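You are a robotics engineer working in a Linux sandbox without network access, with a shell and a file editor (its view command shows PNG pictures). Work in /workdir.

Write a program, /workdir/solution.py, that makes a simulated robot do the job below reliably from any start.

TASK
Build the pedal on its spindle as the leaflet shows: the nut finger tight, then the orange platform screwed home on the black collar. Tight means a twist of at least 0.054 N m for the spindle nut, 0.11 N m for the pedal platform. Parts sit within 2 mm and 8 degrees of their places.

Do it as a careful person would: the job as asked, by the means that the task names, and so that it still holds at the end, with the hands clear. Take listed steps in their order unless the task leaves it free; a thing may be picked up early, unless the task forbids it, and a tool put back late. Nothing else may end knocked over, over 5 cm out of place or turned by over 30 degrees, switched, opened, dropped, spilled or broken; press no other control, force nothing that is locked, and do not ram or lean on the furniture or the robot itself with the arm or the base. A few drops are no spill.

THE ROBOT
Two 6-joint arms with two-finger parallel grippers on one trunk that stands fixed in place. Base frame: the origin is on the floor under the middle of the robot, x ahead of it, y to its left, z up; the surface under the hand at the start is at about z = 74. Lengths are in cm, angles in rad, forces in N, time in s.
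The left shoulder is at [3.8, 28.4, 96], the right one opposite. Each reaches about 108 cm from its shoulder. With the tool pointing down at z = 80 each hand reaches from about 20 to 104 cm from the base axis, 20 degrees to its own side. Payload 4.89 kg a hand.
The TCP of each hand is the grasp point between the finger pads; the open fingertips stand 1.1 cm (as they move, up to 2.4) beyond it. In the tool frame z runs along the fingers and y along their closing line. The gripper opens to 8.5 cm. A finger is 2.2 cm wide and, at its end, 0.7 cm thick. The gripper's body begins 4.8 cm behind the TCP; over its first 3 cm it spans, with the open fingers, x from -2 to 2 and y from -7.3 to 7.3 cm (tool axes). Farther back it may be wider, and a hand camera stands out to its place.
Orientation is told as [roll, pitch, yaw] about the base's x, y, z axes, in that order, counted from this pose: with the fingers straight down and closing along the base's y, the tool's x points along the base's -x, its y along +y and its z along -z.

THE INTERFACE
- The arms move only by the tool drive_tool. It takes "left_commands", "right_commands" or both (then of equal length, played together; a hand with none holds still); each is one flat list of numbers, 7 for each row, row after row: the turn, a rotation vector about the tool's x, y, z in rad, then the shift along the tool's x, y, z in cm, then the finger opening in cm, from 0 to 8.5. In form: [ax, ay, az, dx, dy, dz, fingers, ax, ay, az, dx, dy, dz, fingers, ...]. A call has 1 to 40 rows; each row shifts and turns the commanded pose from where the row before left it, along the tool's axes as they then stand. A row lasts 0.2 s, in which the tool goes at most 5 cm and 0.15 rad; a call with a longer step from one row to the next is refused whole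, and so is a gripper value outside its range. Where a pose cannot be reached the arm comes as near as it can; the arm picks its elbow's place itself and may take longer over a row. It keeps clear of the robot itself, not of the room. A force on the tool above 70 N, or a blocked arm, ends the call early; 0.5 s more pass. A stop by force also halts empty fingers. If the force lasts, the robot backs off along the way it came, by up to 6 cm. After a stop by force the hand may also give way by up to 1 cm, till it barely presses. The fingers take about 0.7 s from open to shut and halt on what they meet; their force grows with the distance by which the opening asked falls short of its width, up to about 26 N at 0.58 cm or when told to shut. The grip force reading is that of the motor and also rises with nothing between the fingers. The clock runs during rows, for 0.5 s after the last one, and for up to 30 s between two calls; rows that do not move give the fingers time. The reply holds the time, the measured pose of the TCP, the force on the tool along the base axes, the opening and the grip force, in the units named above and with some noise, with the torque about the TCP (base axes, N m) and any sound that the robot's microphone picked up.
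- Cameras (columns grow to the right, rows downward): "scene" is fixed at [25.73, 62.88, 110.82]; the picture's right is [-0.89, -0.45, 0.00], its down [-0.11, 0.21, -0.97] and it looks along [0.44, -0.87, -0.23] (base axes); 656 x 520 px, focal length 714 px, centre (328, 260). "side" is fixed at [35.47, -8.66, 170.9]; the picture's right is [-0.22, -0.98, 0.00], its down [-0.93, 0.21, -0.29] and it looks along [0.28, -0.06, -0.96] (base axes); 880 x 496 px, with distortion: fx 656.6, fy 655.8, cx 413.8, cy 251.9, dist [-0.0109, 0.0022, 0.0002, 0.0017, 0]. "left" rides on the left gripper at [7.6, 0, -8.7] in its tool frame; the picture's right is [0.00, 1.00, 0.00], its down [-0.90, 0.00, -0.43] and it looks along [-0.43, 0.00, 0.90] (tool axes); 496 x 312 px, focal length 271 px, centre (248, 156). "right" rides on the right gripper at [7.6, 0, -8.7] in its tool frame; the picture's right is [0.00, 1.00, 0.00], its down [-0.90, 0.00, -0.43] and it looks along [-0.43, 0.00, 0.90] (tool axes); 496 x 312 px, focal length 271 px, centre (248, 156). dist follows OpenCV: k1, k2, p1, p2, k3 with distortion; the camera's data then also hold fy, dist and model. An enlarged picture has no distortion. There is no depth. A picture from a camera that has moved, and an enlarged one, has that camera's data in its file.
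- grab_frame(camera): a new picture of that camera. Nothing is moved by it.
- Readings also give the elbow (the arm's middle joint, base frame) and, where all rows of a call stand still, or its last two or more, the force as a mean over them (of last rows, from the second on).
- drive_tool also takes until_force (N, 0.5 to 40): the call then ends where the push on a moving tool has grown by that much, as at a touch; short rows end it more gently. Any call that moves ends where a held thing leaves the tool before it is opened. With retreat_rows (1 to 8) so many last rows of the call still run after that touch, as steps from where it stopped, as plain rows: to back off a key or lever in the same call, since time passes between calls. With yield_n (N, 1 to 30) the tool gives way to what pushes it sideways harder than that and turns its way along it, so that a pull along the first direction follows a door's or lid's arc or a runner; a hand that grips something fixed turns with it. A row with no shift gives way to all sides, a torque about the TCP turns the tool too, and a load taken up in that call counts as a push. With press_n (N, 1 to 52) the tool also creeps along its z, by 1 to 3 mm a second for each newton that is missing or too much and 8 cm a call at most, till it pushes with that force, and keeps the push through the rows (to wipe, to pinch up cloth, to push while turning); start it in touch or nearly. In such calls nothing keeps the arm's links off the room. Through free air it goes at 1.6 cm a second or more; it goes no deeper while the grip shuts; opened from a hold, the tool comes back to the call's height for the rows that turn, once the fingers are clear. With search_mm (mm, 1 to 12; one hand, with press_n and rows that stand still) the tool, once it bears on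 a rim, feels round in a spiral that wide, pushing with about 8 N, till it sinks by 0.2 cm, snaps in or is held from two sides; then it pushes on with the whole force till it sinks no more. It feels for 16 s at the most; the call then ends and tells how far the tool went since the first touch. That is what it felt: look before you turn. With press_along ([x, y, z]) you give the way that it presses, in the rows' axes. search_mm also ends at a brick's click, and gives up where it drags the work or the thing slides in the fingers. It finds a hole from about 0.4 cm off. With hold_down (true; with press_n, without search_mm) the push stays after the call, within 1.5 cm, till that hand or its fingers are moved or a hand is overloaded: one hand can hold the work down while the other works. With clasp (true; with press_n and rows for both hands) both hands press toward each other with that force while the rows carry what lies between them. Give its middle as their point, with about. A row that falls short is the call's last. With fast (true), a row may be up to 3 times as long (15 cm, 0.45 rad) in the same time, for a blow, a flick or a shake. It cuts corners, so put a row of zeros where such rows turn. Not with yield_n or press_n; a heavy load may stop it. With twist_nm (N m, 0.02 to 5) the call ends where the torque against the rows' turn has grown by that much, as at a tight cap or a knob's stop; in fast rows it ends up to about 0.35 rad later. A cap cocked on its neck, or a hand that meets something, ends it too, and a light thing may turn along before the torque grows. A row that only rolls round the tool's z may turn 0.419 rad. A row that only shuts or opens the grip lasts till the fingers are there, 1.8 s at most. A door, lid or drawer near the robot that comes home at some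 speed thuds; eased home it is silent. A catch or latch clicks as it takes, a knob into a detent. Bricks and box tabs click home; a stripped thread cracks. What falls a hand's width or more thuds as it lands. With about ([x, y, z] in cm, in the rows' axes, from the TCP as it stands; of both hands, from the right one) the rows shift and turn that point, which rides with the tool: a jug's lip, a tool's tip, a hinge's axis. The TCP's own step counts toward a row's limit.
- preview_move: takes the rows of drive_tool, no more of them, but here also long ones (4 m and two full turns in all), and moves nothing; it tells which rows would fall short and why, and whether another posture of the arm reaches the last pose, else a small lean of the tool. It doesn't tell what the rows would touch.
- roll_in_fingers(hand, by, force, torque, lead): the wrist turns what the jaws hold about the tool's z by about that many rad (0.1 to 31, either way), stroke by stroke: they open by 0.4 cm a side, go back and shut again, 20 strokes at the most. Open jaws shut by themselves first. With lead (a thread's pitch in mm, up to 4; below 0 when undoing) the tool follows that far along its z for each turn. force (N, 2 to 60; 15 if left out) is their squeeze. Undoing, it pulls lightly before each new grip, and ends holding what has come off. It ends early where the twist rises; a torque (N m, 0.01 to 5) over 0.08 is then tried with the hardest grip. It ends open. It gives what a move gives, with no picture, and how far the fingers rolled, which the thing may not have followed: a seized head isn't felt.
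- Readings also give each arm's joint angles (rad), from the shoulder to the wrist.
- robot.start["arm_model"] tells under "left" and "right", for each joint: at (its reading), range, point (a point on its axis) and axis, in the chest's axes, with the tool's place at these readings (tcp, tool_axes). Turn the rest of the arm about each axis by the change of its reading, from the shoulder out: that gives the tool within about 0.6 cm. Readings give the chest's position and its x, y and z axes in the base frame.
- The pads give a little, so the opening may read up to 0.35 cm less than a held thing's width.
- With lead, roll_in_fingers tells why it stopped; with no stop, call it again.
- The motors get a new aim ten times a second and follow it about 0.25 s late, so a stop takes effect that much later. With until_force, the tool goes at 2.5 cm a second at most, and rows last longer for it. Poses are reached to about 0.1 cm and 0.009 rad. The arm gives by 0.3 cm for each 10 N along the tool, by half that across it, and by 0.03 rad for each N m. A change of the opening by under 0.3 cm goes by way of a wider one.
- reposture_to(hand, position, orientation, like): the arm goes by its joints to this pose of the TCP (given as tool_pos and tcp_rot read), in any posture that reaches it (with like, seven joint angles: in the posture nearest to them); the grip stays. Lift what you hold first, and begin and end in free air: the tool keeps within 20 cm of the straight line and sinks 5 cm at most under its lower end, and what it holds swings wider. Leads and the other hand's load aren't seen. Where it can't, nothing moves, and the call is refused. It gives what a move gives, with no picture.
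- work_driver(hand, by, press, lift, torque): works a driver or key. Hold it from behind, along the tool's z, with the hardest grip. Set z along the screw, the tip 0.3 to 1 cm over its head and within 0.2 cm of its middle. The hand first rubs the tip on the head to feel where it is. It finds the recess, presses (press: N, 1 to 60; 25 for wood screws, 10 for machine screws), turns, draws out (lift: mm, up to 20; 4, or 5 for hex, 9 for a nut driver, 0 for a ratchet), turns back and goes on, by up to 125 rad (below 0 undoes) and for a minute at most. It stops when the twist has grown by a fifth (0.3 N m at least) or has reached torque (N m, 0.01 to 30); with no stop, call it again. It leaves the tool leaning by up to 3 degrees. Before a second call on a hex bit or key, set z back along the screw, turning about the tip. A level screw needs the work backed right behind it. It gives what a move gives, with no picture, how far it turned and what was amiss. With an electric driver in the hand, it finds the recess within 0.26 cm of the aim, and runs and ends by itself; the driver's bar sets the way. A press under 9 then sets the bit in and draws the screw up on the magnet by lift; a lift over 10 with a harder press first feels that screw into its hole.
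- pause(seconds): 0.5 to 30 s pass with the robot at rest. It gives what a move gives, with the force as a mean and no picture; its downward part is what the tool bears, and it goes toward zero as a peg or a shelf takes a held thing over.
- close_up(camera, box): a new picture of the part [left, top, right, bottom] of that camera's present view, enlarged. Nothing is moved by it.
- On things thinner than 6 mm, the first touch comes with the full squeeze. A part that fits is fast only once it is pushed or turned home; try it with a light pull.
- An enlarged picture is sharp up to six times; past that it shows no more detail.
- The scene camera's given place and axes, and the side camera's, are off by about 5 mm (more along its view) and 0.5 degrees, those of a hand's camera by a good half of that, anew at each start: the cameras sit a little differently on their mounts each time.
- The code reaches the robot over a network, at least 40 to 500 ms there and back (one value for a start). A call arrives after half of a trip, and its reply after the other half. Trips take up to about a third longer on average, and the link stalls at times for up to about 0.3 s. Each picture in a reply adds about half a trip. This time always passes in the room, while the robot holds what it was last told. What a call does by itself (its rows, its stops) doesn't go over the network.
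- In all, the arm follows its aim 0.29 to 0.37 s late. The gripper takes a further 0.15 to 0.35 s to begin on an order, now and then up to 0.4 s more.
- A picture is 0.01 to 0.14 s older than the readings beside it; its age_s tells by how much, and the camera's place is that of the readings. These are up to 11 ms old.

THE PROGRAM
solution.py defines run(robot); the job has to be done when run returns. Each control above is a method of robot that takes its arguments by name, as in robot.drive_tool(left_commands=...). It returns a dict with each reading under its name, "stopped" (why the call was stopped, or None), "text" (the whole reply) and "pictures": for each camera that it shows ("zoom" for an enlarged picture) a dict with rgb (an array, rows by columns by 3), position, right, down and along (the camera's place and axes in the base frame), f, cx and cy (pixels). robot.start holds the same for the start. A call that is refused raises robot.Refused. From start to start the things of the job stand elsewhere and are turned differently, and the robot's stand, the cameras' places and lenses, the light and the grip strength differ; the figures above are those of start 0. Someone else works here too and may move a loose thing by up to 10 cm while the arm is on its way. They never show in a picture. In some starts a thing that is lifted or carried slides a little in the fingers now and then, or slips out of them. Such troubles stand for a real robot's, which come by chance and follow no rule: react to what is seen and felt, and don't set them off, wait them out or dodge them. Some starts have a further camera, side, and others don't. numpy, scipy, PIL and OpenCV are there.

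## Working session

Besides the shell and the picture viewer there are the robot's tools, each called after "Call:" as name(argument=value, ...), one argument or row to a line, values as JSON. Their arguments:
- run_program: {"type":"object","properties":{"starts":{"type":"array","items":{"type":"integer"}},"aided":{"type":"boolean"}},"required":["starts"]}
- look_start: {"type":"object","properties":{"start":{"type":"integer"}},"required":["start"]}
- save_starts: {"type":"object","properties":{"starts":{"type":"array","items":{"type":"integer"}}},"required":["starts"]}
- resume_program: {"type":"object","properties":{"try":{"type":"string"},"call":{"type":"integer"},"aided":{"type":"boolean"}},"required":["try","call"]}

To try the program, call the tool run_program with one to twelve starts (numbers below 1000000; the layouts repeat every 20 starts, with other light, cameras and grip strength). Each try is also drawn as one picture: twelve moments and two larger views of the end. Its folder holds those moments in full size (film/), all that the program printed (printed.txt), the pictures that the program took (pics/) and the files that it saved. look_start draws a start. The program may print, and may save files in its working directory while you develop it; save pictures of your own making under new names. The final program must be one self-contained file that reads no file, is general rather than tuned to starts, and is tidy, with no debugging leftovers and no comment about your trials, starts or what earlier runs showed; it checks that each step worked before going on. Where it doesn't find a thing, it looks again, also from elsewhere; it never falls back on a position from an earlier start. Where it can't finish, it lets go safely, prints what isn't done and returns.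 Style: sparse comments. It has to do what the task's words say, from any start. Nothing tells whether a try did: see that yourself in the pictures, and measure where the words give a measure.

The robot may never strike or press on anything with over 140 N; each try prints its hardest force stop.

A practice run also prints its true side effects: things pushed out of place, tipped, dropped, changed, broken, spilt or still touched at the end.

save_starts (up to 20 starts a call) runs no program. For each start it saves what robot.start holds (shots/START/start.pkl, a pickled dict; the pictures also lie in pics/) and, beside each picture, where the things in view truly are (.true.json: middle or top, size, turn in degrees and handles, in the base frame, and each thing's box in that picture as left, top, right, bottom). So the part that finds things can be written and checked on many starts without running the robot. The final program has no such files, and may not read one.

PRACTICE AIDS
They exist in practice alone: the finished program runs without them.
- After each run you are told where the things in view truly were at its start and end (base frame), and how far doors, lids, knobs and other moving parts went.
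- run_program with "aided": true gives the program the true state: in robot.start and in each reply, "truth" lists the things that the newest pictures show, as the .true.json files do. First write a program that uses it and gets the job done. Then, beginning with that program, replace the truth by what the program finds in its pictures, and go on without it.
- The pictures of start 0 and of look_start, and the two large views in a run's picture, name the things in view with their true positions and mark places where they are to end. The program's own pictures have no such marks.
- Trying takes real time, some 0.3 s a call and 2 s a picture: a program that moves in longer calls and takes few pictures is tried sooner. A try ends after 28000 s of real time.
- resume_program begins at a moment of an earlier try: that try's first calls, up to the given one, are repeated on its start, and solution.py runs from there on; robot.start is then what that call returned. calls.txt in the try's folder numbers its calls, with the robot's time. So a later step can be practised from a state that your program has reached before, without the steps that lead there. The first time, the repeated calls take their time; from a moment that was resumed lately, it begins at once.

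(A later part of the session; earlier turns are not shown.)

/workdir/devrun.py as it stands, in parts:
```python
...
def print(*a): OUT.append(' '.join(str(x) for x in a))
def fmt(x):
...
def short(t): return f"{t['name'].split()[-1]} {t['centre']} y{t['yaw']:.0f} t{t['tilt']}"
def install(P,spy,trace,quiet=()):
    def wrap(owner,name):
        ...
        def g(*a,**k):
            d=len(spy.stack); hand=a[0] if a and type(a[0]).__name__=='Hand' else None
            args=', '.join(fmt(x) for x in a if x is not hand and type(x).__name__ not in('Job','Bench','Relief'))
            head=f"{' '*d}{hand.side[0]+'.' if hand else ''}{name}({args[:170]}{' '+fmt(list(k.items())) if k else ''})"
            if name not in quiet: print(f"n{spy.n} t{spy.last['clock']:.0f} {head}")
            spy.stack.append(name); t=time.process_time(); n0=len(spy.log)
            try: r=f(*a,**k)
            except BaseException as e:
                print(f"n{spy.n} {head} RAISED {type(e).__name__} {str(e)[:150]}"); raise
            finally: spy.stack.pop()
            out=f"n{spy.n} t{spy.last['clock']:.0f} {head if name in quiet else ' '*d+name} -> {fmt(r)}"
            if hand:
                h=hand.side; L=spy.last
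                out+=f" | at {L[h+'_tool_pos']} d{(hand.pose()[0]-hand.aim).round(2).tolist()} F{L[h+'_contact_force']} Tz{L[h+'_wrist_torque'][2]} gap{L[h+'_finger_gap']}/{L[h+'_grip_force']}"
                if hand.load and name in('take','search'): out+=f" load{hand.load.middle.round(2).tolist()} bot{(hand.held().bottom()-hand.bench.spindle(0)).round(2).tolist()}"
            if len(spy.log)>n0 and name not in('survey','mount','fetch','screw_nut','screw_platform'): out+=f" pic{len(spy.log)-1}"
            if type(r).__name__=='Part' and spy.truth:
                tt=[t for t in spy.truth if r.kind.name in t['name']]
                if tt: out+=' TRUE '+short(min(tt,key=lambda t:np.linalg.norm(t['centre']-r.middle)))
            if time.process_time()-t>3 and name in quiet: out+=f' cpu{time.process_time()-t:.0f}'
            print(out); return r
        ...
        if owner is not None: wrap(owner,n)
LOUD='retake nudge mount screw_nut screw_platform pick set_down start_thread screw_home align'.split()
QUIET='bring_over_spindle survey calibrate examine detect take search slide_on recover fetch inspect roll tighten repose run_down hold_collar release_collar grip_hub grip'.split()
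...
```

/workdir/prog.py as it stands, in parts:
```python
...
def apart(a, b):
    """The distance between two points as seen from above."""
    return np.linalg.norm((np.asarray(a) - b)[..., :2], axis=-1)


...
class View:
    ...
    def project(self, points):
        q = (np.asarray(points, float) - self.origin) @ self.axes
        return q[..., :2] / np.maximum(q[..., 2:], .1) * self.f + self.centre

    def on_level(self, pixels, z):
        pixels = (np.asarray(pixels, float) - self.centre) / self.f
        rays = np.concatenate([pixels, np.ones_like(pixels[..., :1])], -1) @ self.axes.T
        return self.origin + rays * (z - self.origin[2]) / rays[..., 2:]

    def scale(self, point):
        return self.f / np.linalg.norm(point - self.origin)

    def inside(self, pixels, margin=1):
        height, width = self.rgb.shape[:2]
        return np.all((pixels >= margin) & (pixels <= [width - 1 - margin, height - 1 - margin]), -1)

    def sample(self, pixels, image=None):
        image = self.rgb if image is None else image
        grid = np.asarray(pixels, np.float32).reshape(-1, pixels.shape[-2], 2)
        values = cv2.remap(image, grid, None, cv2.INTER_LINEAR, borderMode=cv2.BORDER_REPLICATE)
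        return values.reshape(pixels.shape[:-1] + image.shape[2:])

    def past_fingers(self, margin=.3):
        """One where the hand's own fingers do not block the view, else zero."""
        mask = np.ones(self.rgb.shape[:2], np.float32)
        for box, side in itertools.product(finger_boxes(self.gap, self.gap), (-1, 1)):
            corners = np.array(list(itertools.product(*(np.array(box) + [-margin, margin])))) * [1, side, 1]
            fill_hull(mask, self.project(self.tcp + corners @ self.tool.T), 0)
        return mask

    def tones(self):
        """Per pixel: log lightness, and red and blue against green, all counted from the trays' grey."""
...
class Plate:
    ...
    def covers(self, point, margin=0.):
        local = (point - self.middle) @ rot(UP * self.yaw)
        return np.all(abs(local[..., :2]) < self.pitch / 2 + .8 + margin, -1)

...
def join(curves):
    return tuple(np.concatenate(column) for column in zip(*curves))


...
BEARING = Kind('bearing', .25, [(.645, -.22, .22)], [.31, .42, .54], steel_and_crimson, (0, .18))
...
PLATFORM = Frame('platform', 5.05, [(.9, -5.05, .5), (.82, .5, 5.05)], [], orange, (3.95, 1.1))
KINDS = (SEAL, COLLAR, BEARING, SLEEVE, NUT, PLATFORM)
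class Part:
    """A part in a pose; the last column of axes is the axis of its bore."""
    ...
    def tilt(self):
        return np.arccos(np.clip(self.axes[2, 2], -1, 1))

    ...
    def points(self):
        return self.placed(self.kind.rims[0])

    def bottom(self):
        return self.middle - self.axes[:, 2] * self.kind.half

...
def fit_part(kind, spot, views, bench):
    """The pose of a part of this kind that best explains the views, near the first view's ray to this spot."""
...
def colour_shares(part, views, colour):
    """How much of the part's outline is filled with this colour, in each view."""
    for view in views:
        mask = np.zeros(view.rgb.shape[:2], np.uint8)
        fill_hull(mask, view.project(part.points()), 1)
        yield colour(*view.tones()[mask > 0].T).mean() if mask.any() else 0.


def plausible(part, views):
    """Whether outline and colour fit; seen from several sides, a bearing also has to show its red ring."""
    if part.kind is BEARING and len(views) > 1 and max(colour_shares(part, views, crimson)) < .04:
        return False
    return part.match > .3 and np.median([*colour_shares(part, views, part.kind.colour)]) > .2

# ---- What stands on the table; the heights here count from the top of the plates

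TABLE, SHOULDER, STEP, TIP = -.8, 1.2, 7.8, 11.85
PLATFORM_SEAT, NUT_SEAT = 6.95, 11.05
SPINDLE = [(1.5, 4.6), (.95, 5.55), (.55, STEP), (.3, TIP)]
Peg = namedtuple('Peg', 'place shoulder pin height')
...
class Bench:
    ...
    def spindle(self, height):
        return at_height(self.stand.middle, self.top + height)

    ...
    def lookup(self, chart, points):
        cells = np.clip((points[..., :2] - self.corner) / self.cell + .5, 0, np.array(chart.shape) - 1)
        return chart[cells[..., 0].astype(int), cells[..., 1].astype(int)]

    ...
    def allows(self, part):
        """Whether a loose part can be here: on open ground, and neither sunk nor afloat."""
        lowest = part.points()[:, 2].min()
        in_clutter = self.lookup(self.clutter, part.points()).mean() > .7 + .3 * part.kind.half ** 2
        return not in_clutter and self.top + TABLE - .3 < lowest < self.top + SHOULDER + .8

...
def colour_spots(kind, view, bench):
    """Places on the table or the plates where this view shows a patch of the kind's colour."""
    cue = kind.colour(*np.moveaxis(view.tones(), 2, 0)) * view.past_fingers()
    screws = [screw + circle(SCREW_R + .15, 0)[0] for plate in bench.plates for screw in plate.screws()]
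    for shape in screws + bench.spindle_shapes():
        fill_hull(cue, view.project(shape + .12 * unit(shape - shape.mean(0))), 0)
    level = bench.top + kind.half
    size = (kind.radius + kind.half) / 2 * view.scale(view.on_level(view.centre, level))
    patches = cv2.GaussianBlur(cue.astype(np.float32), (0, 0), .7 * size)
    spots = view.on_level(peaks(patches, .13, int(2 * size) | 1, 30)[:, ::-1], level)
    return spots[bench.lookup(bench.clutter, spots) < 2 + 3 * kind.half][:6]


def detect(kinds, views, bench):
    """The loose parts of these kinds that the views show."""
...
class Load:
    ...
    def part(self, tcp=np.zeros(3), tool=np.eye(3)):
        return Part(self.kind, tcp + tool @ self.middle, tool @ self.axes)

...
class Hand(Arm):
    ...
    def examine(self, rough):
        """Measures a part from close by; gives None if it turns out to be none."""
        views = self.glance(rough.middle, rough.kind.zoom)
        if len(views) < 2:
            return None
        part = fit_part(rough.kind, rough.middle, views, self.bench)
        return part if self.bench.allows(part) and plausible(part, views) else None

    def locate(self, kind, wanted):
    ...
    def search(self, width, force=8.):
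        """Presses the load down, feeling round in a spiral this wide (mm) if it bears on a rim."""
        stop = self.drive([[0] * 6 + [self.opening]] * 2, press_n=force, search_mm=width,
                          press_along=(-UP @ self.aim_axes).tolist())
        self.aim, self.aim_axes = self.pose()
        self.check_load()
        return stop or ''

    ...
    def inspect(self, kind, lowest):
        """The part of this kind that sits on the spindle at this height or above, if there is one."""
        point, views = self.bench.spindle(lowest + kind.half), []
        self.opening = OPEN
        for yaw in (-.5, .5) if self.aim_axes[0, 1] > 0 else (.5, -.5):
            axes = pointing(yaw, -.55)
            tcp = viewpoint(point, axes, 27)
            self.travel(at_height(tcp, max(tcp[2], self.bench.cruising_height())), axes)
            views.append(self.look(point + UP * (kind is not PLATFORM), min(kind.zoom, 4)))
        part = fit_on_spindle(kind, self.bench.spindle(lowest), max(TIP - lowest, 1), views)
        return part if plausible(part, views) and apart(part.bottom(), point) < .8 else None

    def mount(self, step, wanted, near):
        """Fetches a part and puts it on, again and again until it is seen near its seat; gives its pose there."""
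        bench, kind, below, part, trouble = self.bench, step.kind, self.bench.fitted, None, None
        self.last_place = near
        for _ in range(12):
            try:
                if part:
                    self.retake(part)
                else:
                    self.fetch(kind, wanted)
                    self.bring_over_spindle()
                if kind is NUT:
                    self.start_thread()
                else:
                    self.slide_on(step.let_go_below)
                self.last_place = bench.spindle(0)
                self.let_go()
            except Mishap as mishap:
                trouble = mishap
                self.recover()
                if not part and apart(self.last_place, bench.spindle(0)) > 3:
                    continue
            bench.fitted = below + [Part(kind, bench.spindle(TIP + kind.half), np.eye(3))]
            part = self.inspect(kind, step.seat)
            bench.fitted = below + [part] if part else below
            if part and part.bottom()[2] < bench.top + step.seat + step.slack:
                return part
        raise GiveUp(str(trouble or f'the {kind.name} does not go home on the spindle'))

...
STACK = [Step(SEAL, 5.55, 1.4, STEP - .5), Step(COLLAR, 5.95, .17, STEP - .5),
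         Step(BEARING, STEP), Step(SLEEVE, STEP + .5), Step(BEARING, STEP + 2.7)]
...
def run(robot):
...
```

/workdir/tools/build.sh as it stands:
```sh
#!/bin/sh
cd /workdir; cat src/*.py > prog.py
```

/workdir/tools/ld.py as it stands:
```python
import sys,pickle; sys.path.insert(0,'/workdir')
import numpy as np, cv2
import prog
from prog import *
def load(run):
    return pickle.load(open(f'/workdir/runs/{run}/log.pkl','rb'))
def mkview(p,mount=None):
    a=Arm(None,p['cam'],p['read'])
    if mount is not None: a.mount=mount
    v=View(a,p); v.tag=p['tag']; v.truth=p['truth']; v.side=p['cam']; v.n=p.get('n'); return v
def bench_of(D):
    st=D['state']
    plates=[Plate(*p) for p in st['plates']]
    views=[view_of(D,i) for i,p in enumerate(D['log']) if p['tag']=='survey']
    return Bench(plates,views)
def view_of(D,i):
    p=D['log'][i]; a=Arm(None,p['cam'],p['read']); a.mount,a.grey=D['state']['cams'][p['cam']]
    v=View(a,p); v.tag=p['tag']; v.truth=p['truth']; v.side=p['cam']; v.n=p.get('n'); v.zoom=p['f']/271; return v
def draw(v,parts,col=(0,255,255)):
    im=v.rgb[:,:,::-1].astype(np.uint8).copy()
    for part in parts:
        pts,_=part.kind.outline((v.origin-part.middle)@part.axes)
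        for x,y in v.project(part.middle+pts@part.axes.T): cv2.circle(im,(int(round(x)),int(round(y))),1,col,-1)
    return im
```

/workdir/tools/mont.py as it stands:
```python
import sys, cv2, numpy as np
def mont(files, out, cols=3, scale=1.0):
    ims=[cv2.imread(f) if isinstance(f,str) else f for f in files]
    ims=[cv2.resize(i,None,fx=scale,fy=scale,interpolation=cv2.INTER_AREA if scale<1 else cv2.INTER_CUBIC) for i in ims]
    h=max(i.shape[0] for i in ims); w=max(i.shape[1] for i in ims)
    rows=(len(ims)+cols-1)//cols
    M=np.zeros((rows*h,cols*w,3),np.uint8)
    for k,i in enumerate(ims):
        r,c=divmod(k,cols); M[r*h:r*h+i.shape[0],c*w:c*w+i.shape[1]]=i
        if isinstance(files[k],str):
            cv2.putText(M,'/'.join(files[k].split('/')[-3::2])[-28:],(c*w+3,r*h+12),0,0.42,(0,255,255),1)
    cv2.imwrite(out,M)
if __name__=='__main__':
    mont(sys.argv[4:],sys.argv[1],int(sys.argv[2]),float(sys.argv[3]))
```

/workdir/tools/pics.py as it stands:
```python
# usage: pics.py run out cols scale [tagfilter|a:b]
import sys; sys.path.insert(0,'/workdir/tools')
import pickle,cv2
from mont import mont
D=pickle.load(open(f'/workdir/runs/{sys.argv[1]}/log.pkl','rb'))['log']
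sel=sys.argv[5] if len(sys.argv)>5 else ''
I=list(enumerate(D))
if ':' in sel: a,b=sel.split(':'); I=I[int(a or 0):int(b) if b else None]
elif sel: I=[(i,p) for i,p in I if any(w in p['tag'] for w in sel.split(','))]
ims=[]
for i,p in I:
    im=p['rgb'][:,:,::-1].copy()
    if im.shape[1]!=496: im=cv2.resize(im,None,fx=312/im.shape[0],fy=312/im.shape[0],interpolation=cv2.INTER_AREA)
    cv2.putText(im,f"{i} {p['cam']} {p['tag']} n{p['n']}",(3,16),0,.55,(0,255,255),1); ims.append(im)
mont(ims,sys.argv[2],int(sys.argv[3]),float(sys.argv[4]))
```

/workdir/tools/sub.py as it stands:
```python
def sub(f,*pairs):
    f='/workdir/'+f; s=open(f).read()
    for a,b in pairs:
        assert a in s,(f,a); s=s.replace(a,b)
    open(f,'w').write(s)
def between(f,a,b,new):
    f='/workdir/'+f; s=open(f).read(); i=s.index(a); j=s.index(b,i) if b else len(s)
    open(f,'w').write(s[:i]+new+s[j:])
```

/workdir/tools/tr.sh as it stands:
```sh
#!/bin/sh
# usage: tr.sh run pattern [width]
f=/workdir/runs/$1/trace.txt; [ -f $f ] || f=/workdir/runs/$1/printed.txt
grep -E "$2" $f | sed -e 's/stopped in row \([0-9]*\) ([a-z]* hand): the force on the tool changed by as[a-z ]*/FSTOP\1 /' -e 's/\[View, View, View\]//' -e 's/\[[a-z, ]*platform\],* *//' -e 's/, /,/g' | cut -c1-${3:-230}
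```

Call:
resume_program(
  try="033_start13",
  call=275,
  aided=true,
)

```text
start 13: the program ran to its end; ended at 427 s after 2 calls; force stops 0; side effects: none; picture: runs/034_start13/film.png
truly, at the start (base frame, cm): spindle seal middle [58.2, 16.5, 76.2], turned -90.0 degrees; lock collar middle [68.0, 11.5, 76.9], turned -90.0 degrees; pedal bearing middle [58.2, 11.5, 76.2], turned -90.0 degrees; pedal bearing middle [63.9, 17.0, 75.0], turned -85.0 degrees; bearing sleeve middle [63.2, 14.0, 77.1], turned -90.0 degrees; spindle nut middle [59.9, -20.9, 75.1], turned -91.0 degrees; pedal platform middle [67.7, -19.0, 81.0], turned -90.0 degrees; leaflet middle [85.0, -10.5, 87.3], turned -87.0 degrees
truly, at the end (base frame, cm): spindle seal middle [64.2, -2.0, 80.6], turned 55.0 degrees; lock collar middle [64.2, -2.0, 81.7], turned -83.0 degrees; pedal bearing middle [74.0, -2.3, 74.7], turned -169.0 degrees; pedal bearing middle [64.2, -2.0, 82.9], turned -131.0 degrees; bearing sleeve middle [72.6, -0.3, 74.5], turned -87.0 degrees; spindle nut middle [59.9, -20.9, 75.1], turned -91.0 degrees; pedal platform middle [67.7, -19.0, 81.0], turned -90.0 degrees; yellow plug middle [52.7, -38.6, 74.6], turned 0.0 degrees; red plug middle [59.1, -38.6, 74.6], turned 0.0 degrees; white plug middle [55.9, -45.0, 74.6], turned 0.0 degrees; blue plug middle [62.3, -45.0, 74.6], turned 0.0 degrees; leaflet middle [85.0, -10.5, 87.3], turned -87.0 degrees
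n.py", line 110, in carry_on
    else: job.mount(job.left,s,b.spindle(0))
          ~~~~~~~~~^^^^^^^^^^^^^^^^^^^^^^^^^
  File "/workdir/prog.py", line 1499, in mount
    return hand.mount(step, wanted, near)
           ~~~~~~~~~~^^^^^^^^^^^^^^^^^^^^
TypeError: 'numpy.ndarray' object is not callable

END clock 427.4 calls 2 pics 0
```

```bash
cd /workdir; sed -i 's/def mount(/def put_on(/; s/\.mount(/.put_on(/g' src/70_hand.py src/80_job.py; sed -i "s/job.mount(/job.put_on(/; s/retake nudge mount/retake nudge put_on/; s/'survey','mount'/'survey','put_on'/" devrun.py; sh tools/build.sh; grep -n "put_on\|mount" src/70_hand.py src/80_job.py | cut -c1-140; awk 'length>120{print FILENAME": "FNR}' prog.py
```

```text
src/70_hand.py:174:            if grasp := self.first_in_reach(best_first(mounting_grasps(part, self.bench, relief))):
src/70_hand.py:246:    def put_on(self, step, wanted, near):
src/80_job.py:32:        """Both cameras tour the plates, which gives their places and the cameras' exact mounts."""
src/80_job.py:54:    def put_on(self, hand, step, near):
src/80_job.py:58:            return hand.put_on(step, wanted, near)
src/80_job.py:61:        part = other.put_on(step, wanted, self.bench.stand.middle)
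src/80_job.py:68:            twist = self.run_down(nut or self.put_on(hand, NUT_ON, near))
src/80_job.py:177:        platform = self.put_on(hand, PLATFORM_ON, bench.trays[1].middle)
src/80_job.py:203:            self.put_on(self.left, step, self.bench.trays[0].middle)
```

Call:
resume_program(
  try="033_start13",
  call=275,
  aided=true,
)

```text
start 13: the program ran to its end; ended at 1618 s after 909 calls; force stops 0; side effects: none; picture: runs/035_start13/film.png
truly, at the start (base frame, cm): spindle seal middle [58.2, 16.5, 76.2], turned -90.0 degrees; lock collar middle [68.0, 11.5, 76.9], turned -90.0 degrees; pedal bearing middle [58.2, 11.5, 76.2], turned -90.0 degrees; pedal bearing middle [63.9, 17.0, 75.0], turned -85.0 degrees; bearing sleeve middle [63.2, 14.0, 77.1], turned -90.0 degrees; spindle nut middle [59.9, -20.9, 75.1], turned -91.0 degrees; pedal platform middle [67.7, -19.0, 81.0], turned -90.0 degrees; leaflet middle [85.0, -10.5, 87.3], turned -87.0 degrees
truly, at the end (base frame, cm): lock collar middle [64.2, -2.0, 81.7], turned -83.0 degrees; pedal bearing middle [74.1, -1.3, 74.2], turned 106.0 degrees; pedal bearing middle [64.2, -2.0, 82.9], turned -131.0 degrees; bearing sleeve middle [64.2, -2.0, 84.3], turned 159.0 degrees; spindle nut middle [59.9, -20.9, 75.1], turned -91.0 degrees; pedal platform middle [67.7, -19.0, 81.0], turned -90.0 degrees; yellow plug middle [52.7, -38.6, 74.6], turned 0.0 degrees; red plug middle [59.1, -38.6, 74.6], turned -1.0 degrees; white plug middle [55.9, -45.0, 74.6], turned 0.0 degrees; blue plug middle [62.3, -45.0, 74.6], turned 0.0 degrees
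GAVE UP the bearing has been moved
END clock 1618.0 calls 909 pics 268
```

```bash
cd /workdir; sh tools/tr.sh 035_start13 'nudge|pick\(|take\(|inspect|RAISED|put_on|examine|STOP|set_down' 200 | sed -e 's/| at.*gap/gap/' | head -70
```

```text
n2 t427 l.put_on(sleeve,[sleeve,bearing,nut],[64.17,-1.99,74.84])
n20 t448   l.examine(<sleeve [72.59,-0.24,74.54] tilt90 yaw-177 m0.60 e3.7>) -> <sleeve [72.57,-0.27,74.54] tilt90 yaw-177 m0.62 e3.8> | at [70.1,2.94,91.01] d[-0.0,0.04,0.02] F[-0.8,0.2,0.0] Tz-0.03 
n21 t448   l.nudge(<sleeve [72.57,-0.27,74.54] tilt90 yaw-177 m0.62 e3.8>,[72.27,-1.76,76.76],yp(-0.20,-0.42),[0.0,6.0,0.0])
n23 t458   nudge -> None gap0.02/23.1
n23  l.fetch(sleeve,[sleeve,bearing,nut]) RAISED Mishap the sleeve had to be pushed into the open
n43 t481   l.examine(<sleeve [72.57,-0.28,74.54] tilt90 yaw-176 m0.60 e3.5>) -> <sleeve [72.56,-0.28,74.54] tilt90 yaw-176 m0.62 e3.8> | at [70.08,2.78,91.05] d[-0.01,-0.05,0.04] F[0.2,0.5,0.3] Tz0.0 
n44 t481   l.nudge(<sleeve [72.56,-0.28,74.54] tilt90 yaw-176 m0.62 e3.8>,[72.27,-1.77,76.76],yp(-0.20,-0.42),[0.0,6.0,0.0])
n46 t492   nudge -> None gap0.0/24.0
n46  l.fetch(sleeve,[sleeve,bearing,nut]) RAISED Mishap the sleeve had to be pushed into the open
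n66 t515   l.examine(<sleeve [72.38,0.84,74.54] tilt90 yaw8 m0.61 e3.6>) -> <sleeve [72.38,0.82,74.54] tilt90 yaw-172 m0.62 e3.7> gap8
n67 t515   l.nudge(<sleeve [72.38,0.82,74.54] tilt90 yaw-172 m0.62 e3.7>,[72.09,-0.75,76.76],yp(-0.20,-0.42),[0.0,3.0,0.0])
n70 t530   nudge -> None gap0.01/24.1
n70  l.fetch(sleeve,[sleeve,bearing,nut]) RAISED Mishap the sleeve had to be pushed into the open
n90 t552   l.examine(<sleeve [72.1,3.89,74.54] tilt90 yaw12 m0.61 e3.5>) -> <sleeve [72.11,3.88,74.54] tilt90 yaw12 m0.61 e3.7> gap8.52/0
n91 t552   l.pick(<sleeve [72.11,3.88,74.54] tilt90 yaw12 m0.61 e3.7>,G([72.0,3.86,76.54] yp(0.20,-0.06) w1.01 op2.01))
n100 t569    l.take(<sleeve [72.11,3.88,74.54] tilt90 yaw12 m0.61 e3.7>,G([72.0,3.86,76.54] yp(0.20,-0.06) w1.01 op2.01)) -> None gap1.
n101 t571   l.set_down()
n106 t584   set_down -> None gap1.95/0.0
n106  l.fetch(sleeve,[sleeve,bearing,nut]) RAISED Mishap the sleeve had to be moved first
n126 t606   l.examine(<sleeve [50.13,4.06,74.54] tilt90 yaw180 m0.62 e3.6>) -> <sleeve [50.13,4.04,74.54] tilt90 yaw180 m0.62 e3.8> gap8
n127 t606   l.pick(<sleeve [50.13,4.04,74.54] tilt90 yaw180 m0.62 e3.8>,G([48.84,4.04,76.7] yp(-0.00,-0.54) w1.01 op2.01))
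n136 t624    l.take(<sleeve [50.13,4.04,74.54] tilt90 yaw180 m0.62 e3.8>,G([48.84,4.04,76.7] yp(-0.00,-0.54) w1.01 op2.01)) -> None | at [48.83,4.07,76.67] d[-0.01,0.03,0.02] F[-0.2,-0.4,0.1] Tz0.0 ga
n137 t626   l.set_down()
n142 t638   set_down -> None gap1.93/0.0
n142  l.fetch(sleeve,[sleeve,bearing,nut]) RAISED Mishap the sleeve had to be moved first
n162 t661   l.examine(<sleeve [50.25,4.09,75.14] tilt0 yaw0 m0.75 e4.6>) -> <sleeve [50.23,4.1,75.14] tilt0 yaw0 m0.68 e4.2> gap8.49
n163 t661   l.pick(<sleeve [50.23,4.1,75.14] tilt0 yaw0 m0.68 e4.2>,G([50.23,4.1,77.15] yp(-0.00,0.00) w1.01 op2.01))
n172 t677    l.take(<sleeve [50.23,4.1,75.14] tilt0 yaw0 m0.68 e4.2>,G([50.23,4.1,77.15] yp(-0.00,0.00) w1.01 op2.01)) -> None gap1.
n183 t702  l.inspect(sleeve,8.300) -> <sleeve [64.17,-2.02,84.23] tilt0 yaw-0 m0.60 e3.7> gap8.51/0.1 pic40 TRUE sleeve [64.2,-2.0,84.
n183 t702 put_on -> <sleeve [64.17,-2.02,84.23] tilt0 yaw-0 m0.60 e3.7> gap8.51/0.1 TRUE sleeve [64.2,-2.0,84.3] y159 t180
n183 t702 l.put_on(bearing,[bearing,nut],[64.17,-1.99,74.84])
n309  l.fetch(bearing,[bearing,nut]) RAISED GiveUp no bearing is to be found where the fingers can take it
n309 l.put_on(bearing,[bearing,nut],[64.17,-1.99,74.84]) RAISED GiveUp no bearing is to be found where the fingers can take it
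n310 t852 r.put_on(bearing,[bearing,nut],[64.17,-1.99,74.94])
n418 t975   r.examine(<bearing [58.87,-36.78,74.73] tilt47 yaw1 m0.46 e2.6>) -> None gap8.54/0.2 pic118
n427 t984   r.examine(<bearing [59.3,-38.0,75.42] tilt65 yaw-0 m0.53 e3.5>) -> None gap8.54/0.1 pic121
n463 t1031   r.examine(<bearing [58.61,-44.86,74.7] tilt66 yaw-34 m0.55 e4.8>) -> None gap8.54/0.0 pic133
n472 t1040   r.examine(<bearing [59.08,-41.63,74.68] tilt72 yaw0 m0.60 e5.6>) -> None gap8.54/0.0 pic136
n481 t1048   r.examine(<bearing [59.03,-38.99,74.7] tilt73 yaw0 m0.50 e4.1>) -> <bearing [59.06,-38.88,74.63] tilt73 yaw-1 m0.34 e2.0> | at [56.58,-42.15,91.01] d[0.02,-0.03,0.02] F[0.8,-0.3,-0.1] Tz0
n482 t1048   r.pick(<bearing [59.06,-38.88,74.63] tilt73 yaw-1 m0.34 e2.0>,G([60.14,-38.89,76.63] yp(-0.01,0.18) w1.29 op2.29))
n486    r.take(<bearing [59.06,-38.88,74.63] tilt73 yaw-1 m0.34 e2.0>,G([60.14,-38.89,76.63] yp(-0.01,0.18) w1.29 op2.29)) RAISED Mishap something is in the way of the fingers
n486   r.pick(<bearing [59.06,-38.88,74.63] tilt73 yaw-1 m0.34 e2.0>,G([60.14,-38.89,76.63] yp(-0.01,0.18) w1.29 op2.29)) RAISED Mishap something is in the way of the fingers
n486  r.fetch(bearing,[bearing,nut]) RAISED Mishap something is in the way of the fingers
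n506 t1086   r.examine(<bearing [58.51,-45.12,74.77] tilt65 yaw-33 m0.55 e4.9>) -> <bearing [58.59,-45.14,74.48] tilt70 yaw-35 m0.51 e4.1> | at [56.01,-41.95,90.95] d[-0.01,0.03,-0.03] F[0.6,-0.7,-0.4
n507 t1086   r.nudge(<bearing [58.59,-45.14,74.48] tilt70 yaw-35 m0.51 e4.1>,[49.21,-54.03,76.75],yp(-1.99,-0.75),[2.12,2.12,0.0])
n510 t1098   nudge -> None gap0.0/22.4
n510  r.fetch(bearing,[bearing,nut]) RAISED Mishap the bearing had to be pushed into the open
n530 t1129   r.examine(<bearing [59.09,-42.87,74.44] tilt77 yaw-8 m0.55 e4.6>) -> <bearing [59.03,-42.52,74.7] tilt74 yaw2 m0.49 e4.1> | at [56.65,-39.76,90.9] d[0.03,-0.01,-0.06] F[0.0,-0.2,0.4] Tz0.
n531 t1129   r.pick(<bearing [59.03,-42.52,74.7] tilt74 yaw2 m0.49 e4.1>,G([60.16,-42.59,76.63] yp(-0.07,0.18) w1.29 op2.29))
n533   r.pick(<bearing [59.03,-42.52,74.7] tilt74 yaw2 m0.49 e4.1>,G([60.16,-42.59,76.63] yp(-0.07,0.18) w1.29 op2.29)) RAISED Mishap the bearing has been moved
n533  r.fetch(bearing,[bearing,nut]) RAISED Mishap the bearing has been moved
n553 t1163   r.examine(<bearing [59.11,-41.58,74.63] tilt71 yaw-0 m0.57 e4.6>) -> None gap8.54/0.1 pic159
n562 t1172   r.examine(<bearing [59.03,-38.83,74.69] tilt73 yaw-1 m0.51 e4.3>) -> None gap8.54/0.0 pic162
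n571 t1181   r.examine(<bearing [59.1,-56.61,74.68] tilt90 yaw14 m0.54 e2.8>) -> <bearing [58.74,-55.93,74.65] tilt64 yaw-1 m0.42 e2.8> | at [56.59,-53.43,90.95] d[-0.02,0.04,-0.03] F[0.4,0.3,-0.2] Tz
n580 t1191   r.examine(<bearing [59.03,-44.37,74.68] tilt90 yaw166 m0.34 e1.6>) -> None gap8.54/0.1 pic168
n598 t1214   r.examine(<bearing [58.68,-44.75,74.57] tilt66 yaw-33 m0.55 e4.8>) -> None gap8.54/0.1 pic174
n607 t1222   r.examine(<bearing [58.74,-55.93,74.65] tilt64 yaw-1 m0.42 e2.8>) -> <bearing [58.85,-55.35,74.47] tilt73 yaw-1 m0.52 e4.5> | at [56.25,-52.84,91.0] d[-0.0,-0.03,0.01] F[-0.4,0.0,0.1] Tz0
n616 t1232   r.examine(<bearing [58.9,-39.1,75.08] tilt73 yaw0 m0.49 e4.1>) -> <bearing [58.91,-39.11,75.08] tilt71 yaw-1 m0.35 e2.0> | at [56.33,-42.21,90.88] d[-0.06,0.01,-0.07] F[-0.5,0.0,0.1] Tz-0
n617 t1232   r.pick(<bearing [58.91,-39.11,75.08] tilt71 yaw-1 m0.35 e2.0>,G([57.21,-39.17,76.7] yp(0.03,-0.54) w1.29 op1.89))
n619   r.pick(<bearing [58.91,-39.11,75.08] tilt71 yaw-1 m0.35 e2.0>,G([57.21,-39.17,76.7] yp(0.03,-0.54) w1.29 op1.89)) RAISED Mishap the bearing has been moved
n619  r.fetch(bearing,[bearing,nut]) RAISED Mishap the bearing has been moved
n639 t1264   r.examine(<bearing [58.56,-45.06,74.72] tilt67 yaw-33 m0.55 e4.6>) -> None gap8.55/0.0 pic187
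n648 t1273   r.examine(<bearing [59.06,-41.65,74.7] tilt72 yaw-0 m0.60 e5.7>) -> None gap8.55/0.1 pic190
n657 t1281   r.examine(<bearing [59.05,-42.86,74.61] tilt71 yaw2 m0.57 e4.9>) -> None gap8.55/0.0 pic193
n666 t1290   r.examine(<bearing [58.85,-55.35,74.47] tilt73 yaw-1 m0.52 e4.5>) -> None gap8.55/0.0 pic196
n675 t1300   r.examine(<bearing [59.01,-38.94,74.7] tilt73 yaw-1 m0.51 e4.3>) -> <bearing [59.04,-38.91,74.66] tilt72 yaw-0 m0.34 e1.9> | at [56.56,-42.04,90.93] d[0.02,0.02,-0.04] F[0.5,0.2,-0.4] Tz-
n676 t1300   r.pick(<bearing [59.04,-38.91,74.66] tilt72 yaw-0 m0.34 e1.9>,G([60.11,-38.89,76.63] yp(0.02,0.18) w1.29 op2.29))
n680    r.take(<bearing [59.04,-38.91,74.66] tilt72 yaw-0 m0.34 e1.9>,G([60.11,-38.89,76.63] yp(0.02,0.18) w1.29 op2.29)) RAISED Mishap something is in the way of the fingers
n680   r.pick(<bearing [59.04,-38.91,74.66] tilt72 yaw-0 m0.34 e1.9>,G([60.11,-38.89,76.63] yp(0.02,0.18) w1.29 op2.29)) RAISED Mishap something is in the way of the fingers
n680  r.fetch(bearing,[bearing,nut]) RAISED Mishap something is in the way of the fingers
```

```bash
cd /workdir; sh tools/tr.sh 035_start13 'detect' 150 | sed -n '9,16p'; python tools/pics.py 035_start13 /tmp/a.png 4 1 41:45;  python tools/pics.py 035_start13 /tmp/b.png 3 1 131:140; cat > /tmp/t.py <<'EOF'
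import sys; sys.path.insert(0,'/workdir/tools')
from ld import *
from devrun import fmt
D=load('035_start13'); D0=load('033_start13'); b=bench_of(D0)
b.fitted=[Part(s.kind,b.spindle(s.seat+s.kind.half),np.eye(3)) for s in STACK[:4]]
vs=[view_of(D,j) for j in (41,42,43)]
for v in vs:
    S=colour_spots(BEARING,v,b); print(S.round(1).tolist())
p=fit_part(BEARING,np.array([74.1,-1.3,74.3]),vs,b); print(fmt(p),b.allows(p),plausible(p,vs),b.lookup(b.clutter,p.points()).mean())
print(b.lookup(b.clutter,np.array([[x,-1.3,0] for x in np.arange(72.5,76,.25)])).round(1))
EOF
python /tmp/t.py
```

```text
n210 t733   detect([bearing,nut],) -> []
n219 t742   detect([bearing,nut],) -> [<nut [59.83,-20.88,75.19] tilt0 yaw29 m0.70 e4.0>]
n228 t753   detect([bearing,nut],) -> []
n237 t763   detect([bearing,nut],) -> []
n246 t772   detect([bearing,nut],) -> []
n255 t782   detect([bearing,nut],) -> []
n264 t791   detect([bearing,nut],) -> [] cpu3
n273 t804   detect([bearing,nut],) -> []
[[75.1, 3.3, 75.1], [75.4, -1.5, 75.1], [74.7, 6.5, 75.1]]
[[75.2, 7.2, 75.1], [75.2, 3.2, 75.1], [75.2, -3.5, 75.1], [56.9, 8.9, 75.1]]
[[76.1, -9.4, 75.1], [76.0, -8.1, 75.1], [68.8, -15.5, 75.1]]
<bearing [74.04, -1.27, 74.29] tilt0 yaw0 m0.55 e5.0> True True 0.0
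[0.  0.  0.  0.  0.  0.  0.  0.  0.  0.  0.  1.5 2.  2.6]
```

View /tmp/a.png

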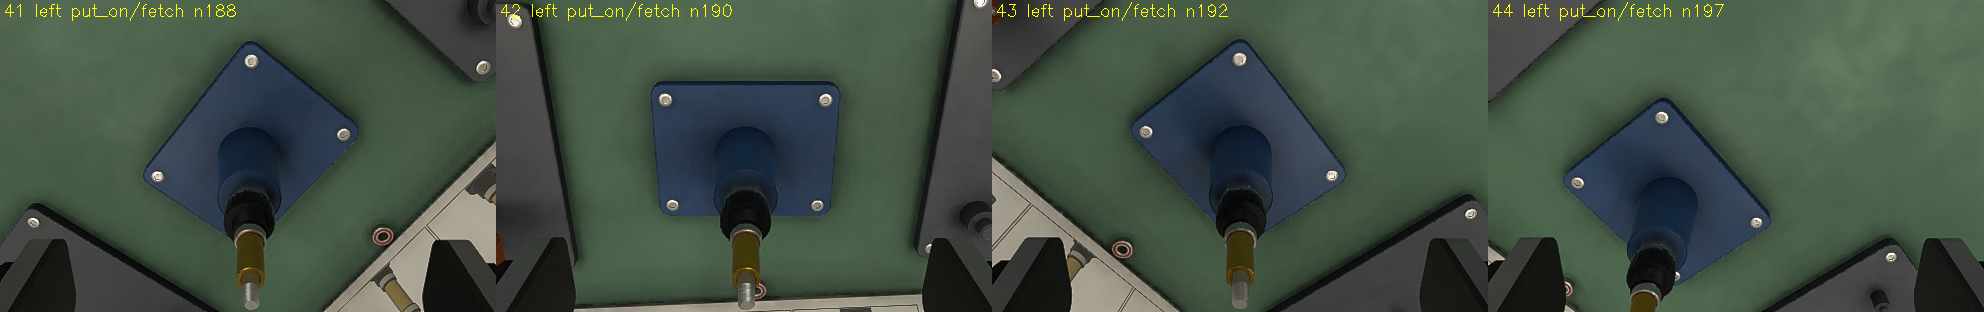

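View /tmp/b.png

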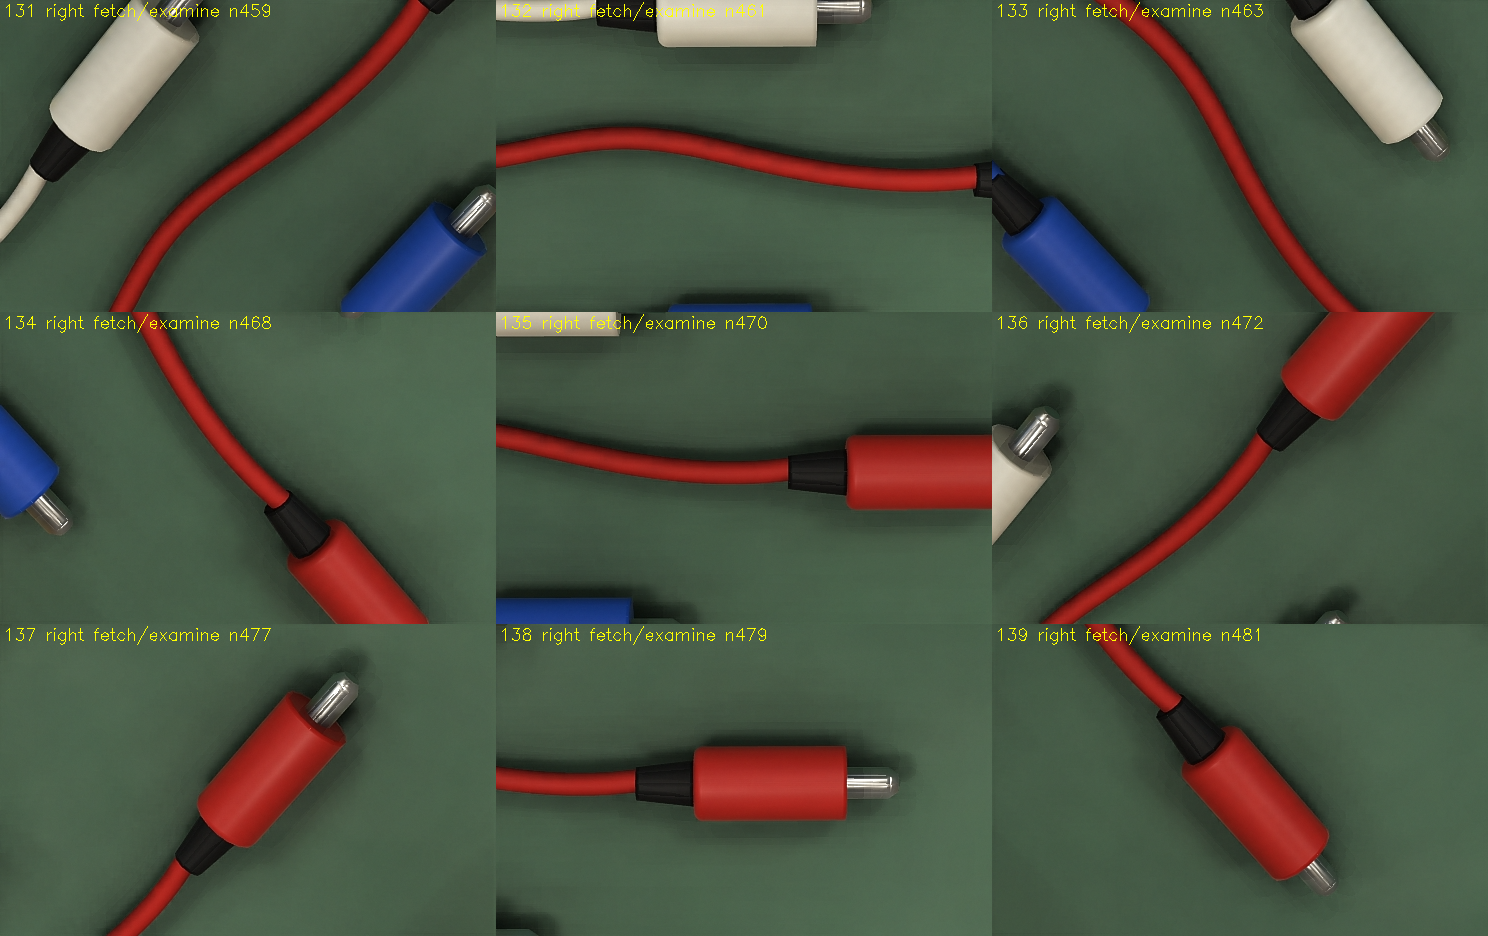

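```bash
cd /workdir; cat > tools/t_strict.py <<'EOF'
"""match and colour shares of all examined parts, true and false"""
import sys,re,glob,os; sys.path.insert(0,'/workdir/tools')
from ld import *
from devrun import fmt,short
from multiprocessing import Pool
def one(run):
    D=load(run); b=bench_of(load('033_start13') if run.startswith('035') else D); out=[]
    for l in open(f'/workdir/runs/{run}/trace.txt'):
        m=re.search(r'examine\(<(\w+) (\[.*?\]) tilt(\d+).*pic(\d+)',l)
        if not m or m.group(1)=='platform': continue
        kind=[k for k in KINDS if k.name==m.group(1)][0]
        i=int(m.group(4)); vs=[view_of(D,j) for j in range(i-2,i+1) if 'examine' in D['log'][j]['tag']]
        if len(vs)<2: continue
        spot=np.array(eval(m.group(2)))
        tr=[t for t in vs[-1].truth or [] if np.linalg.norm(t['centre']-spot)<1 and t['name'].endswith(kind.name)]
        if tr and tr[0]['tilt']<3 and np.random.rand()<.7: continue
        p=fit_part(kind,spot,vs,b)
        out.append((kind.name,bool(tr),round(p.match,2),round(float(np.median([*colour_shares(p,vs,kind.colour)])),2),round(float(np.median([*colour_shares(p,vs,steel)])),2),round(float(max(colour_shares(p,vs,crimson))),2),round(np.degrees(p.tilt)),run,i))
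    return out
if __name__=='__main__':
    runs=[os.path.basename(d) for pre in sys.argv[1:] for d in glob.glob(f'/workdir/runs/{pre}_start*')]
    R=sum(Pool(2).map(one,runs),[])
    for key in sorted({r[:2] for r in R}):
        rr=[r for r in R if r[:2]==key]; A=np.array([r[2:6] for r in rr])
        print(key,len(rr),'min',A.min(0),'max',A.max(0))
        for r in (sorted(rr,key=lambda r:r[2])[:3] if key[1] else sorted(rr,key=lambda r:-r[4])[:6]): print('    ',*r[2:])
EOF
python tools/t_strict.py 020 025 029 030 033 035
```

```text
('bearing', False) 35 min [0.26 0.34 0.   0.  ] max [0.76 1.   0.91 1.  ]
     0.63 0.91 0.91 0.0 70 020_start14 54
     0.64 0.86 0.86 0.0 71 029_start8 92
     0.76 0.6 0.36 0.29 0 030_start3 157
     0.26 0.34 0.16 0.29 90 035_start13 118
     0.34 1.0 0.02 1.0 73 035_start13 139
     0.34 1.0 0.02 1.0 73 035_start13 199
('bearing', True) 53 min [0.48 0.45 0.09 0.14] max [0.78 0.64 0.51 0.4 ]
     0.48 0.45 0.32 0.14 90 020_start14 57
     0.52 0.5 0.37 0.16 90 030_start3 150
     0.54 0.52 0.46 0.16 90 029_start8 95
('collar', False) 4 min [0.08 0.   0.   0.  ] max [0.1 0.  0.  0. ]
     0.08 0.0 0.0 0.0 117 030_start17 55
     0.09 0.0 0.0 0.0 119 030_start13 48
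     0.1 0.0 0.0 0.0 120 030_start13 51
     0.09 0.0 0.0 0.0 117 030_start3 62
('collar', True) 35 min [0.41 0.41 0.   0.  ] max [0.63 0.85 0.02 0.02]
     0.41 0.75 0.0 0.0 0 033_start19 43
     0.44 0.75 0.0 0.0 0 020_start4 27
     0.44 0.7 0.0 0.0 0 029_start16 34
('nut', True) 25 min [0.56 0.34 0.34 0.  ] max [0.64 0.41 0.41 0.  ]
     0.56 0.39 0.39 0.0 0 025_start16 75
     0.57 0.41 0.41 0.0 0 030_start5 123
     0.58 0.36 0.36 0.0 0 030_start0 130
('seal', True) 20 min [0.55 0.61 0.   0.  ] max [0.63 0.71 0.05 0.08]
     0.55 0.71 0.0 0.0 28 030_start17 32
     0.58 0.65 0.0 0.0 0 025_start0 25
     0.59 0.65 0.0 0.0 0 025_start6 23
('sleeve', True) 37 min [0.6  0.64 0.   0.  ] max [0.7  0.97 0.   0.  ]
     0.6 0.94 0.0 0.0 0 029_start3 52
     0.6 0.94 0.0 0.0 90 033_start13 78
     0.61 0.94 0.0 0.0 90 030_start17 110
```

```bash
cd /workdir; cat > /tmp/t.py <<'EOF'
import sys; sys.path.insert(0,'/workdir/tools')
import t_strict, glob, os, numpy as np
from multiprocessing import Pool
np.random.rand=lambda: 1
if __name__=='__main__':
    R=t_strict.one('035_start13')
    for r in R:
        if not r[1]: print(r[2:7],end=' ')
    print()
    runs=[os.path.basename(d) for pre in ('020','025','029','030','031','033') for d in glob.glob(f'/workdir/runs/{pre}_start*')]
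    R=[r for r in sum(Pool(2).map(t_strict.one,runs),[]) if r[0]=='bearing' and r[1]]
    print(len(R),[r[2:] for r in sorted(R,key=lambda r:r[4])[:6]]); print([r[2:] for r in sorted(R,key=lambda r:-r[5])[:4]])
EOF
python /tmp/t.py
```

```text
(np.float64(0.26), 0.34, 0.16, 0.29, 90) (np.float64(0.45), 0.97, 0.0, 1.0, 73) (np.float64(0.49), 0.73, 0.0, 0.74, 74) (np.float64(0.54), 0.74, 0.0, 0.78, 73) (np.float64(0.34), 1.0, 0.02, 1.0, 73) (np.float64(0.51), 0.73, 0.0, 0.79, 69) (np.float64(0.52), 0.76, 0.0, 0.78, 74) (np.float64(0.52), 0.68, 0.0, 0.82, 73) (np.float64(0.45), 0.98, 0.0, 0.99, 73) (np.float64(0.42), 0.52, 0.0, 0.78, 65) (np.float64(0.51), 0.74, 0.0, 0.75, 74) (np.float64(0.49), 0.72, 0.0, 0.75, 74) (np.float64(0.54), 0.77, 0.0, 0.8, 73) (np.float64(0.35), 1.0, 0.01, 1.0, 72) (np.float64(0.52), 0.74, 0.0, 0.8, 69) (np.float64(0.55), 0.8, 0.0, 0.8, 73) (np.float64(0.54), 0.79, 0.0, 0.8, 74) (np.float64(0.46), 0.68, 0.0, 0.81, 64) (np.float64(0.34), 1.0, 0.02, 1.0, 73) (np.float64(0.45), 0.96, 0.0, 0.99, 73) (np.float64(0.51), 0.77, 0.0, 0.8, 74) (np.float64(0.52), 0.67, 0.0, 0.79, 74) (np.float64(0.34), 1.0, 0.0, 1.0, 70) (np.float64(0.34), 1.0, 0.01, 1.0, 71) (np.float64(0.55), 0.81, 0.0, 0.81, 74) (np.float64(0.45), 0.97, 0.0, 0.98, 73) (np.float64(0.52), 0.71, 0.0, 0.77, 71) (np.float64(0.34), 1.0, 0.02, 1.0, 72) (np.float64(0.56), 0.81, 0.0, 0.82, 74) (np.float64(0.44), 0.97, 0.0, 0.98, 73) (np.float64(0.5), 0.73, 0.0, 0.74, 73) (np.float64(0.34), 1.0, 0.01, 1.0, 69) 
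142 [(np.float64(0.67), 0.46, 0.09, 0.4, 57, '020_start18', 53), (np.float64(0.67), 0.56, 0.29, 0.3, 0, '020_start7', 53), (np.float64(0.67), 0.56, 0.29, 0.3, 0, '029_start7', 61), (np.float64(0.68), 0.56, 0.29, 0.3, 0, '030_start7', 118), (np.float64(0.75), 0.56, 0.31, 0.29, 0, '020_start9', 53), (np.float64(0.72), 0.55, 0.31, 0.28, 0, '020_start10', 53)]
[(np.float64(0.67), 0.46, 0.09, 0.4, 57, '020_start18', 53), (np.float64(0.76), 0.65, 0.35, 0.34, 0, '020_start4', 54), (np.float64(0.75), 0.64, 0.35, 0.34, 0, '020_start7', 35), (np.float64(0.74), 0.64, 0.35, 0.34, 0, '029_start7', 43)]
```

```bash
cd /workdir; cat > /tmp/e4.py <<'EOF'
import sys; sys.path.insert(0,'/workdir/tools')
from sub import *
between('src/40_parts.py','def plausible(',None,'''def plausible(part, views):
    return part.match > .3 and np.median([*colour_shares(part, views, part.kind.colour)]) > .2


def convincing(part, views):
    """Whether close views bear the part out; a bearing has to show its thin red ring."""
    ringed = part.kind is not BEARING or .04 < max(colour_shares(part, views, crimson)) < .58
    return ringed and plausible(part, views)


''')
sub('src/70_hand.py',('''        return part if self.bench.allows(part) and plausible(part, views) else None
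''','''        at_rest = not part.leaning or any(plate.covers(part.middle, 2 * part.kind.grain) for plate in self.bench.plates)
        return part if at_rest and self.bench.allows(part) and convincing(part, views) else None
'''),('return part if plausible(part, views) and apart(part.bottom()','return part if convincing(part, views) and apart(part.bottom()'))
sub('src/50_bench.py',('''    cue = kind.colour(*np.moveaxis(view.tones(), 2, 0)) * view.past_fingers()
    screws =''','''    level = bench.top + kind.half
    size = (kind.radius + kind.half) / 2 * view.scale(view.on_level(view.centre, level))
    cue = kind.colour(*np.moveaxis(view.tones(), 2, 0)).astype(np.float32)
    fine, broad = (np.ones((int(n * size) | 1,) * 2, np.uint8) for n in (.8, 5))
    expanses = cv2.morphologyEx(cv2.morphologyEx(cue, cv2.MORPH_CLOSE, fine), cv2.MORPH_OPEN, broad)
    cue = np.maximum(cue - expanses, 0) * view.past_fingers()
    screws ='''),
('''    level = bench.top + kind.half
    size = (kind.radius + kind.half) / 2 * view.scale(view.on_level(view.centre, level))
    patches = cv2.GaussianBlur(cue.astype(np.float32), (0, 0), .7 * size)''','''    patches = cv2.GaussianBlur(cue, (0, 0), .7 * size)'''),
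('"""Places on the table or the plates where this view shows a patch of the kind\'s colour."""','"""Places on the table or the plates where this view shows a part-sized patch of the kind\'s colour."""'))
EOF
python /tmp/e4.py; sh tools/build.sh; awk 'length>120{print FILENAME": "FNR}' prog.py; cat > tools/t_det2.py <<'EOF'
"""re-runs detect on logged glances and compares with the truth"""
import sys,re,glob,os,time; sys.path.insert(0,'/workdir/tools')
from ld import *
from devrun import fmt,short
from multiprocessing import Pool
def one(run):
    D=load(run); b=bench_of(load('033_start13') if run.startswith('035') else D); out=[]; n=hit=0; L=D['log']; i=0; t=time.process_time()
    while i+2<len(L) and (not run.startswith('035') or i<50):
        if not all(L[j]['tag'].endswith('/fetch') for j in range(i,i+3)): i+=1; continue
        vs=[view_of(D,j) for j in range(i,i+3)]; i+=3
        kinds=[PLATFORM] if vs[0].zoom<1.1 else KINDS[:5]
        T={(t['name'],tuple(t['centre'])):t for v in vs for t in v.truth or []}.values()
        b.fitted=[Part(k,t['centre'],np.eye(3)) for t in T for k in KINDS if t['name'].endswith(k.name) and apart(np.array(t['centre']),b.spindle(0))<.6]
        for t_ in T:
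            c=np.array(t_['centre']); k=[k for k in kinds if t_['name'].endswith(k.name)]
            if not k or apart(c,b.spindle(0))<.6 or sum(v.inside(v.project(c),15) and v.sample(v.project(c)[None],v.past_fingers())[0]>.9 for v in vs)<3: continue
            if t_['tilt']<3 and c[2]>74.7 and np.random.rand()<.6: continue
            P=detect(k,vs,b); n+=1
            if any(np.linalg.norm(p.middle-c)<.6*k[0].grain for p in P): hit+=1
            else: out.append(f'   miss {run} {i-3} {short(t_)} {[fmt(p) for p in P]}')
    return n,hit,out
if __name__=='__main__':
    runs=[os.path.basename(d) for pre in sys.argv[1:] for d in glob.glob(f'/workdir/runs/{pre}_start*')]
    R=Pool(2).map(one,runs,1); print(sum(r[0] for r in R),sum(r[1] for r in R)); print('\n'.join(sum((r[2] for r in R),[])))
EOF
time timeout 570 python tools/t_det2.py 035 033 030 | cut -c1-220
```

```text
61 58
   miss 035_start13 0 bearing [74.0, -2.3, 74.7] y-169 t90 ['<bearing [75.4, -7.67, 74.76] tilt55 yaw0 m0.58 e5.5>', '<bearing [75.02, -0.9, 74.8] tilt50 yaw28 m0.53 e4.6>']
   miss 033_start13 49 bearing [74.0, -2.3, 74.7] y-169 t90 ['<bearing [75.06, -0.74, 74.7] tilt55 yaw-27 m0.56 e5.2>', '<bearing [75.43, -9.35, 74.8] tilt52 yaw-0 m0.62 e3.3>']
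   miss 033_start13 67 bearing [74.0, -2.3, 74.7] y-169 t90 ['<bearing [74.97, 0.1, 74.75] tilt56 yaw0 m0.58 e5.7>', '<bearing [75.43, -8.0, 74.74] tilt55 yaw0 m0.58 e5.4>', '<bearing [75.15, -5.16, 74.92] tilt54 yaw29 m
real	1m0.843s
user	1m57.079s
sys	0m1.705s
```

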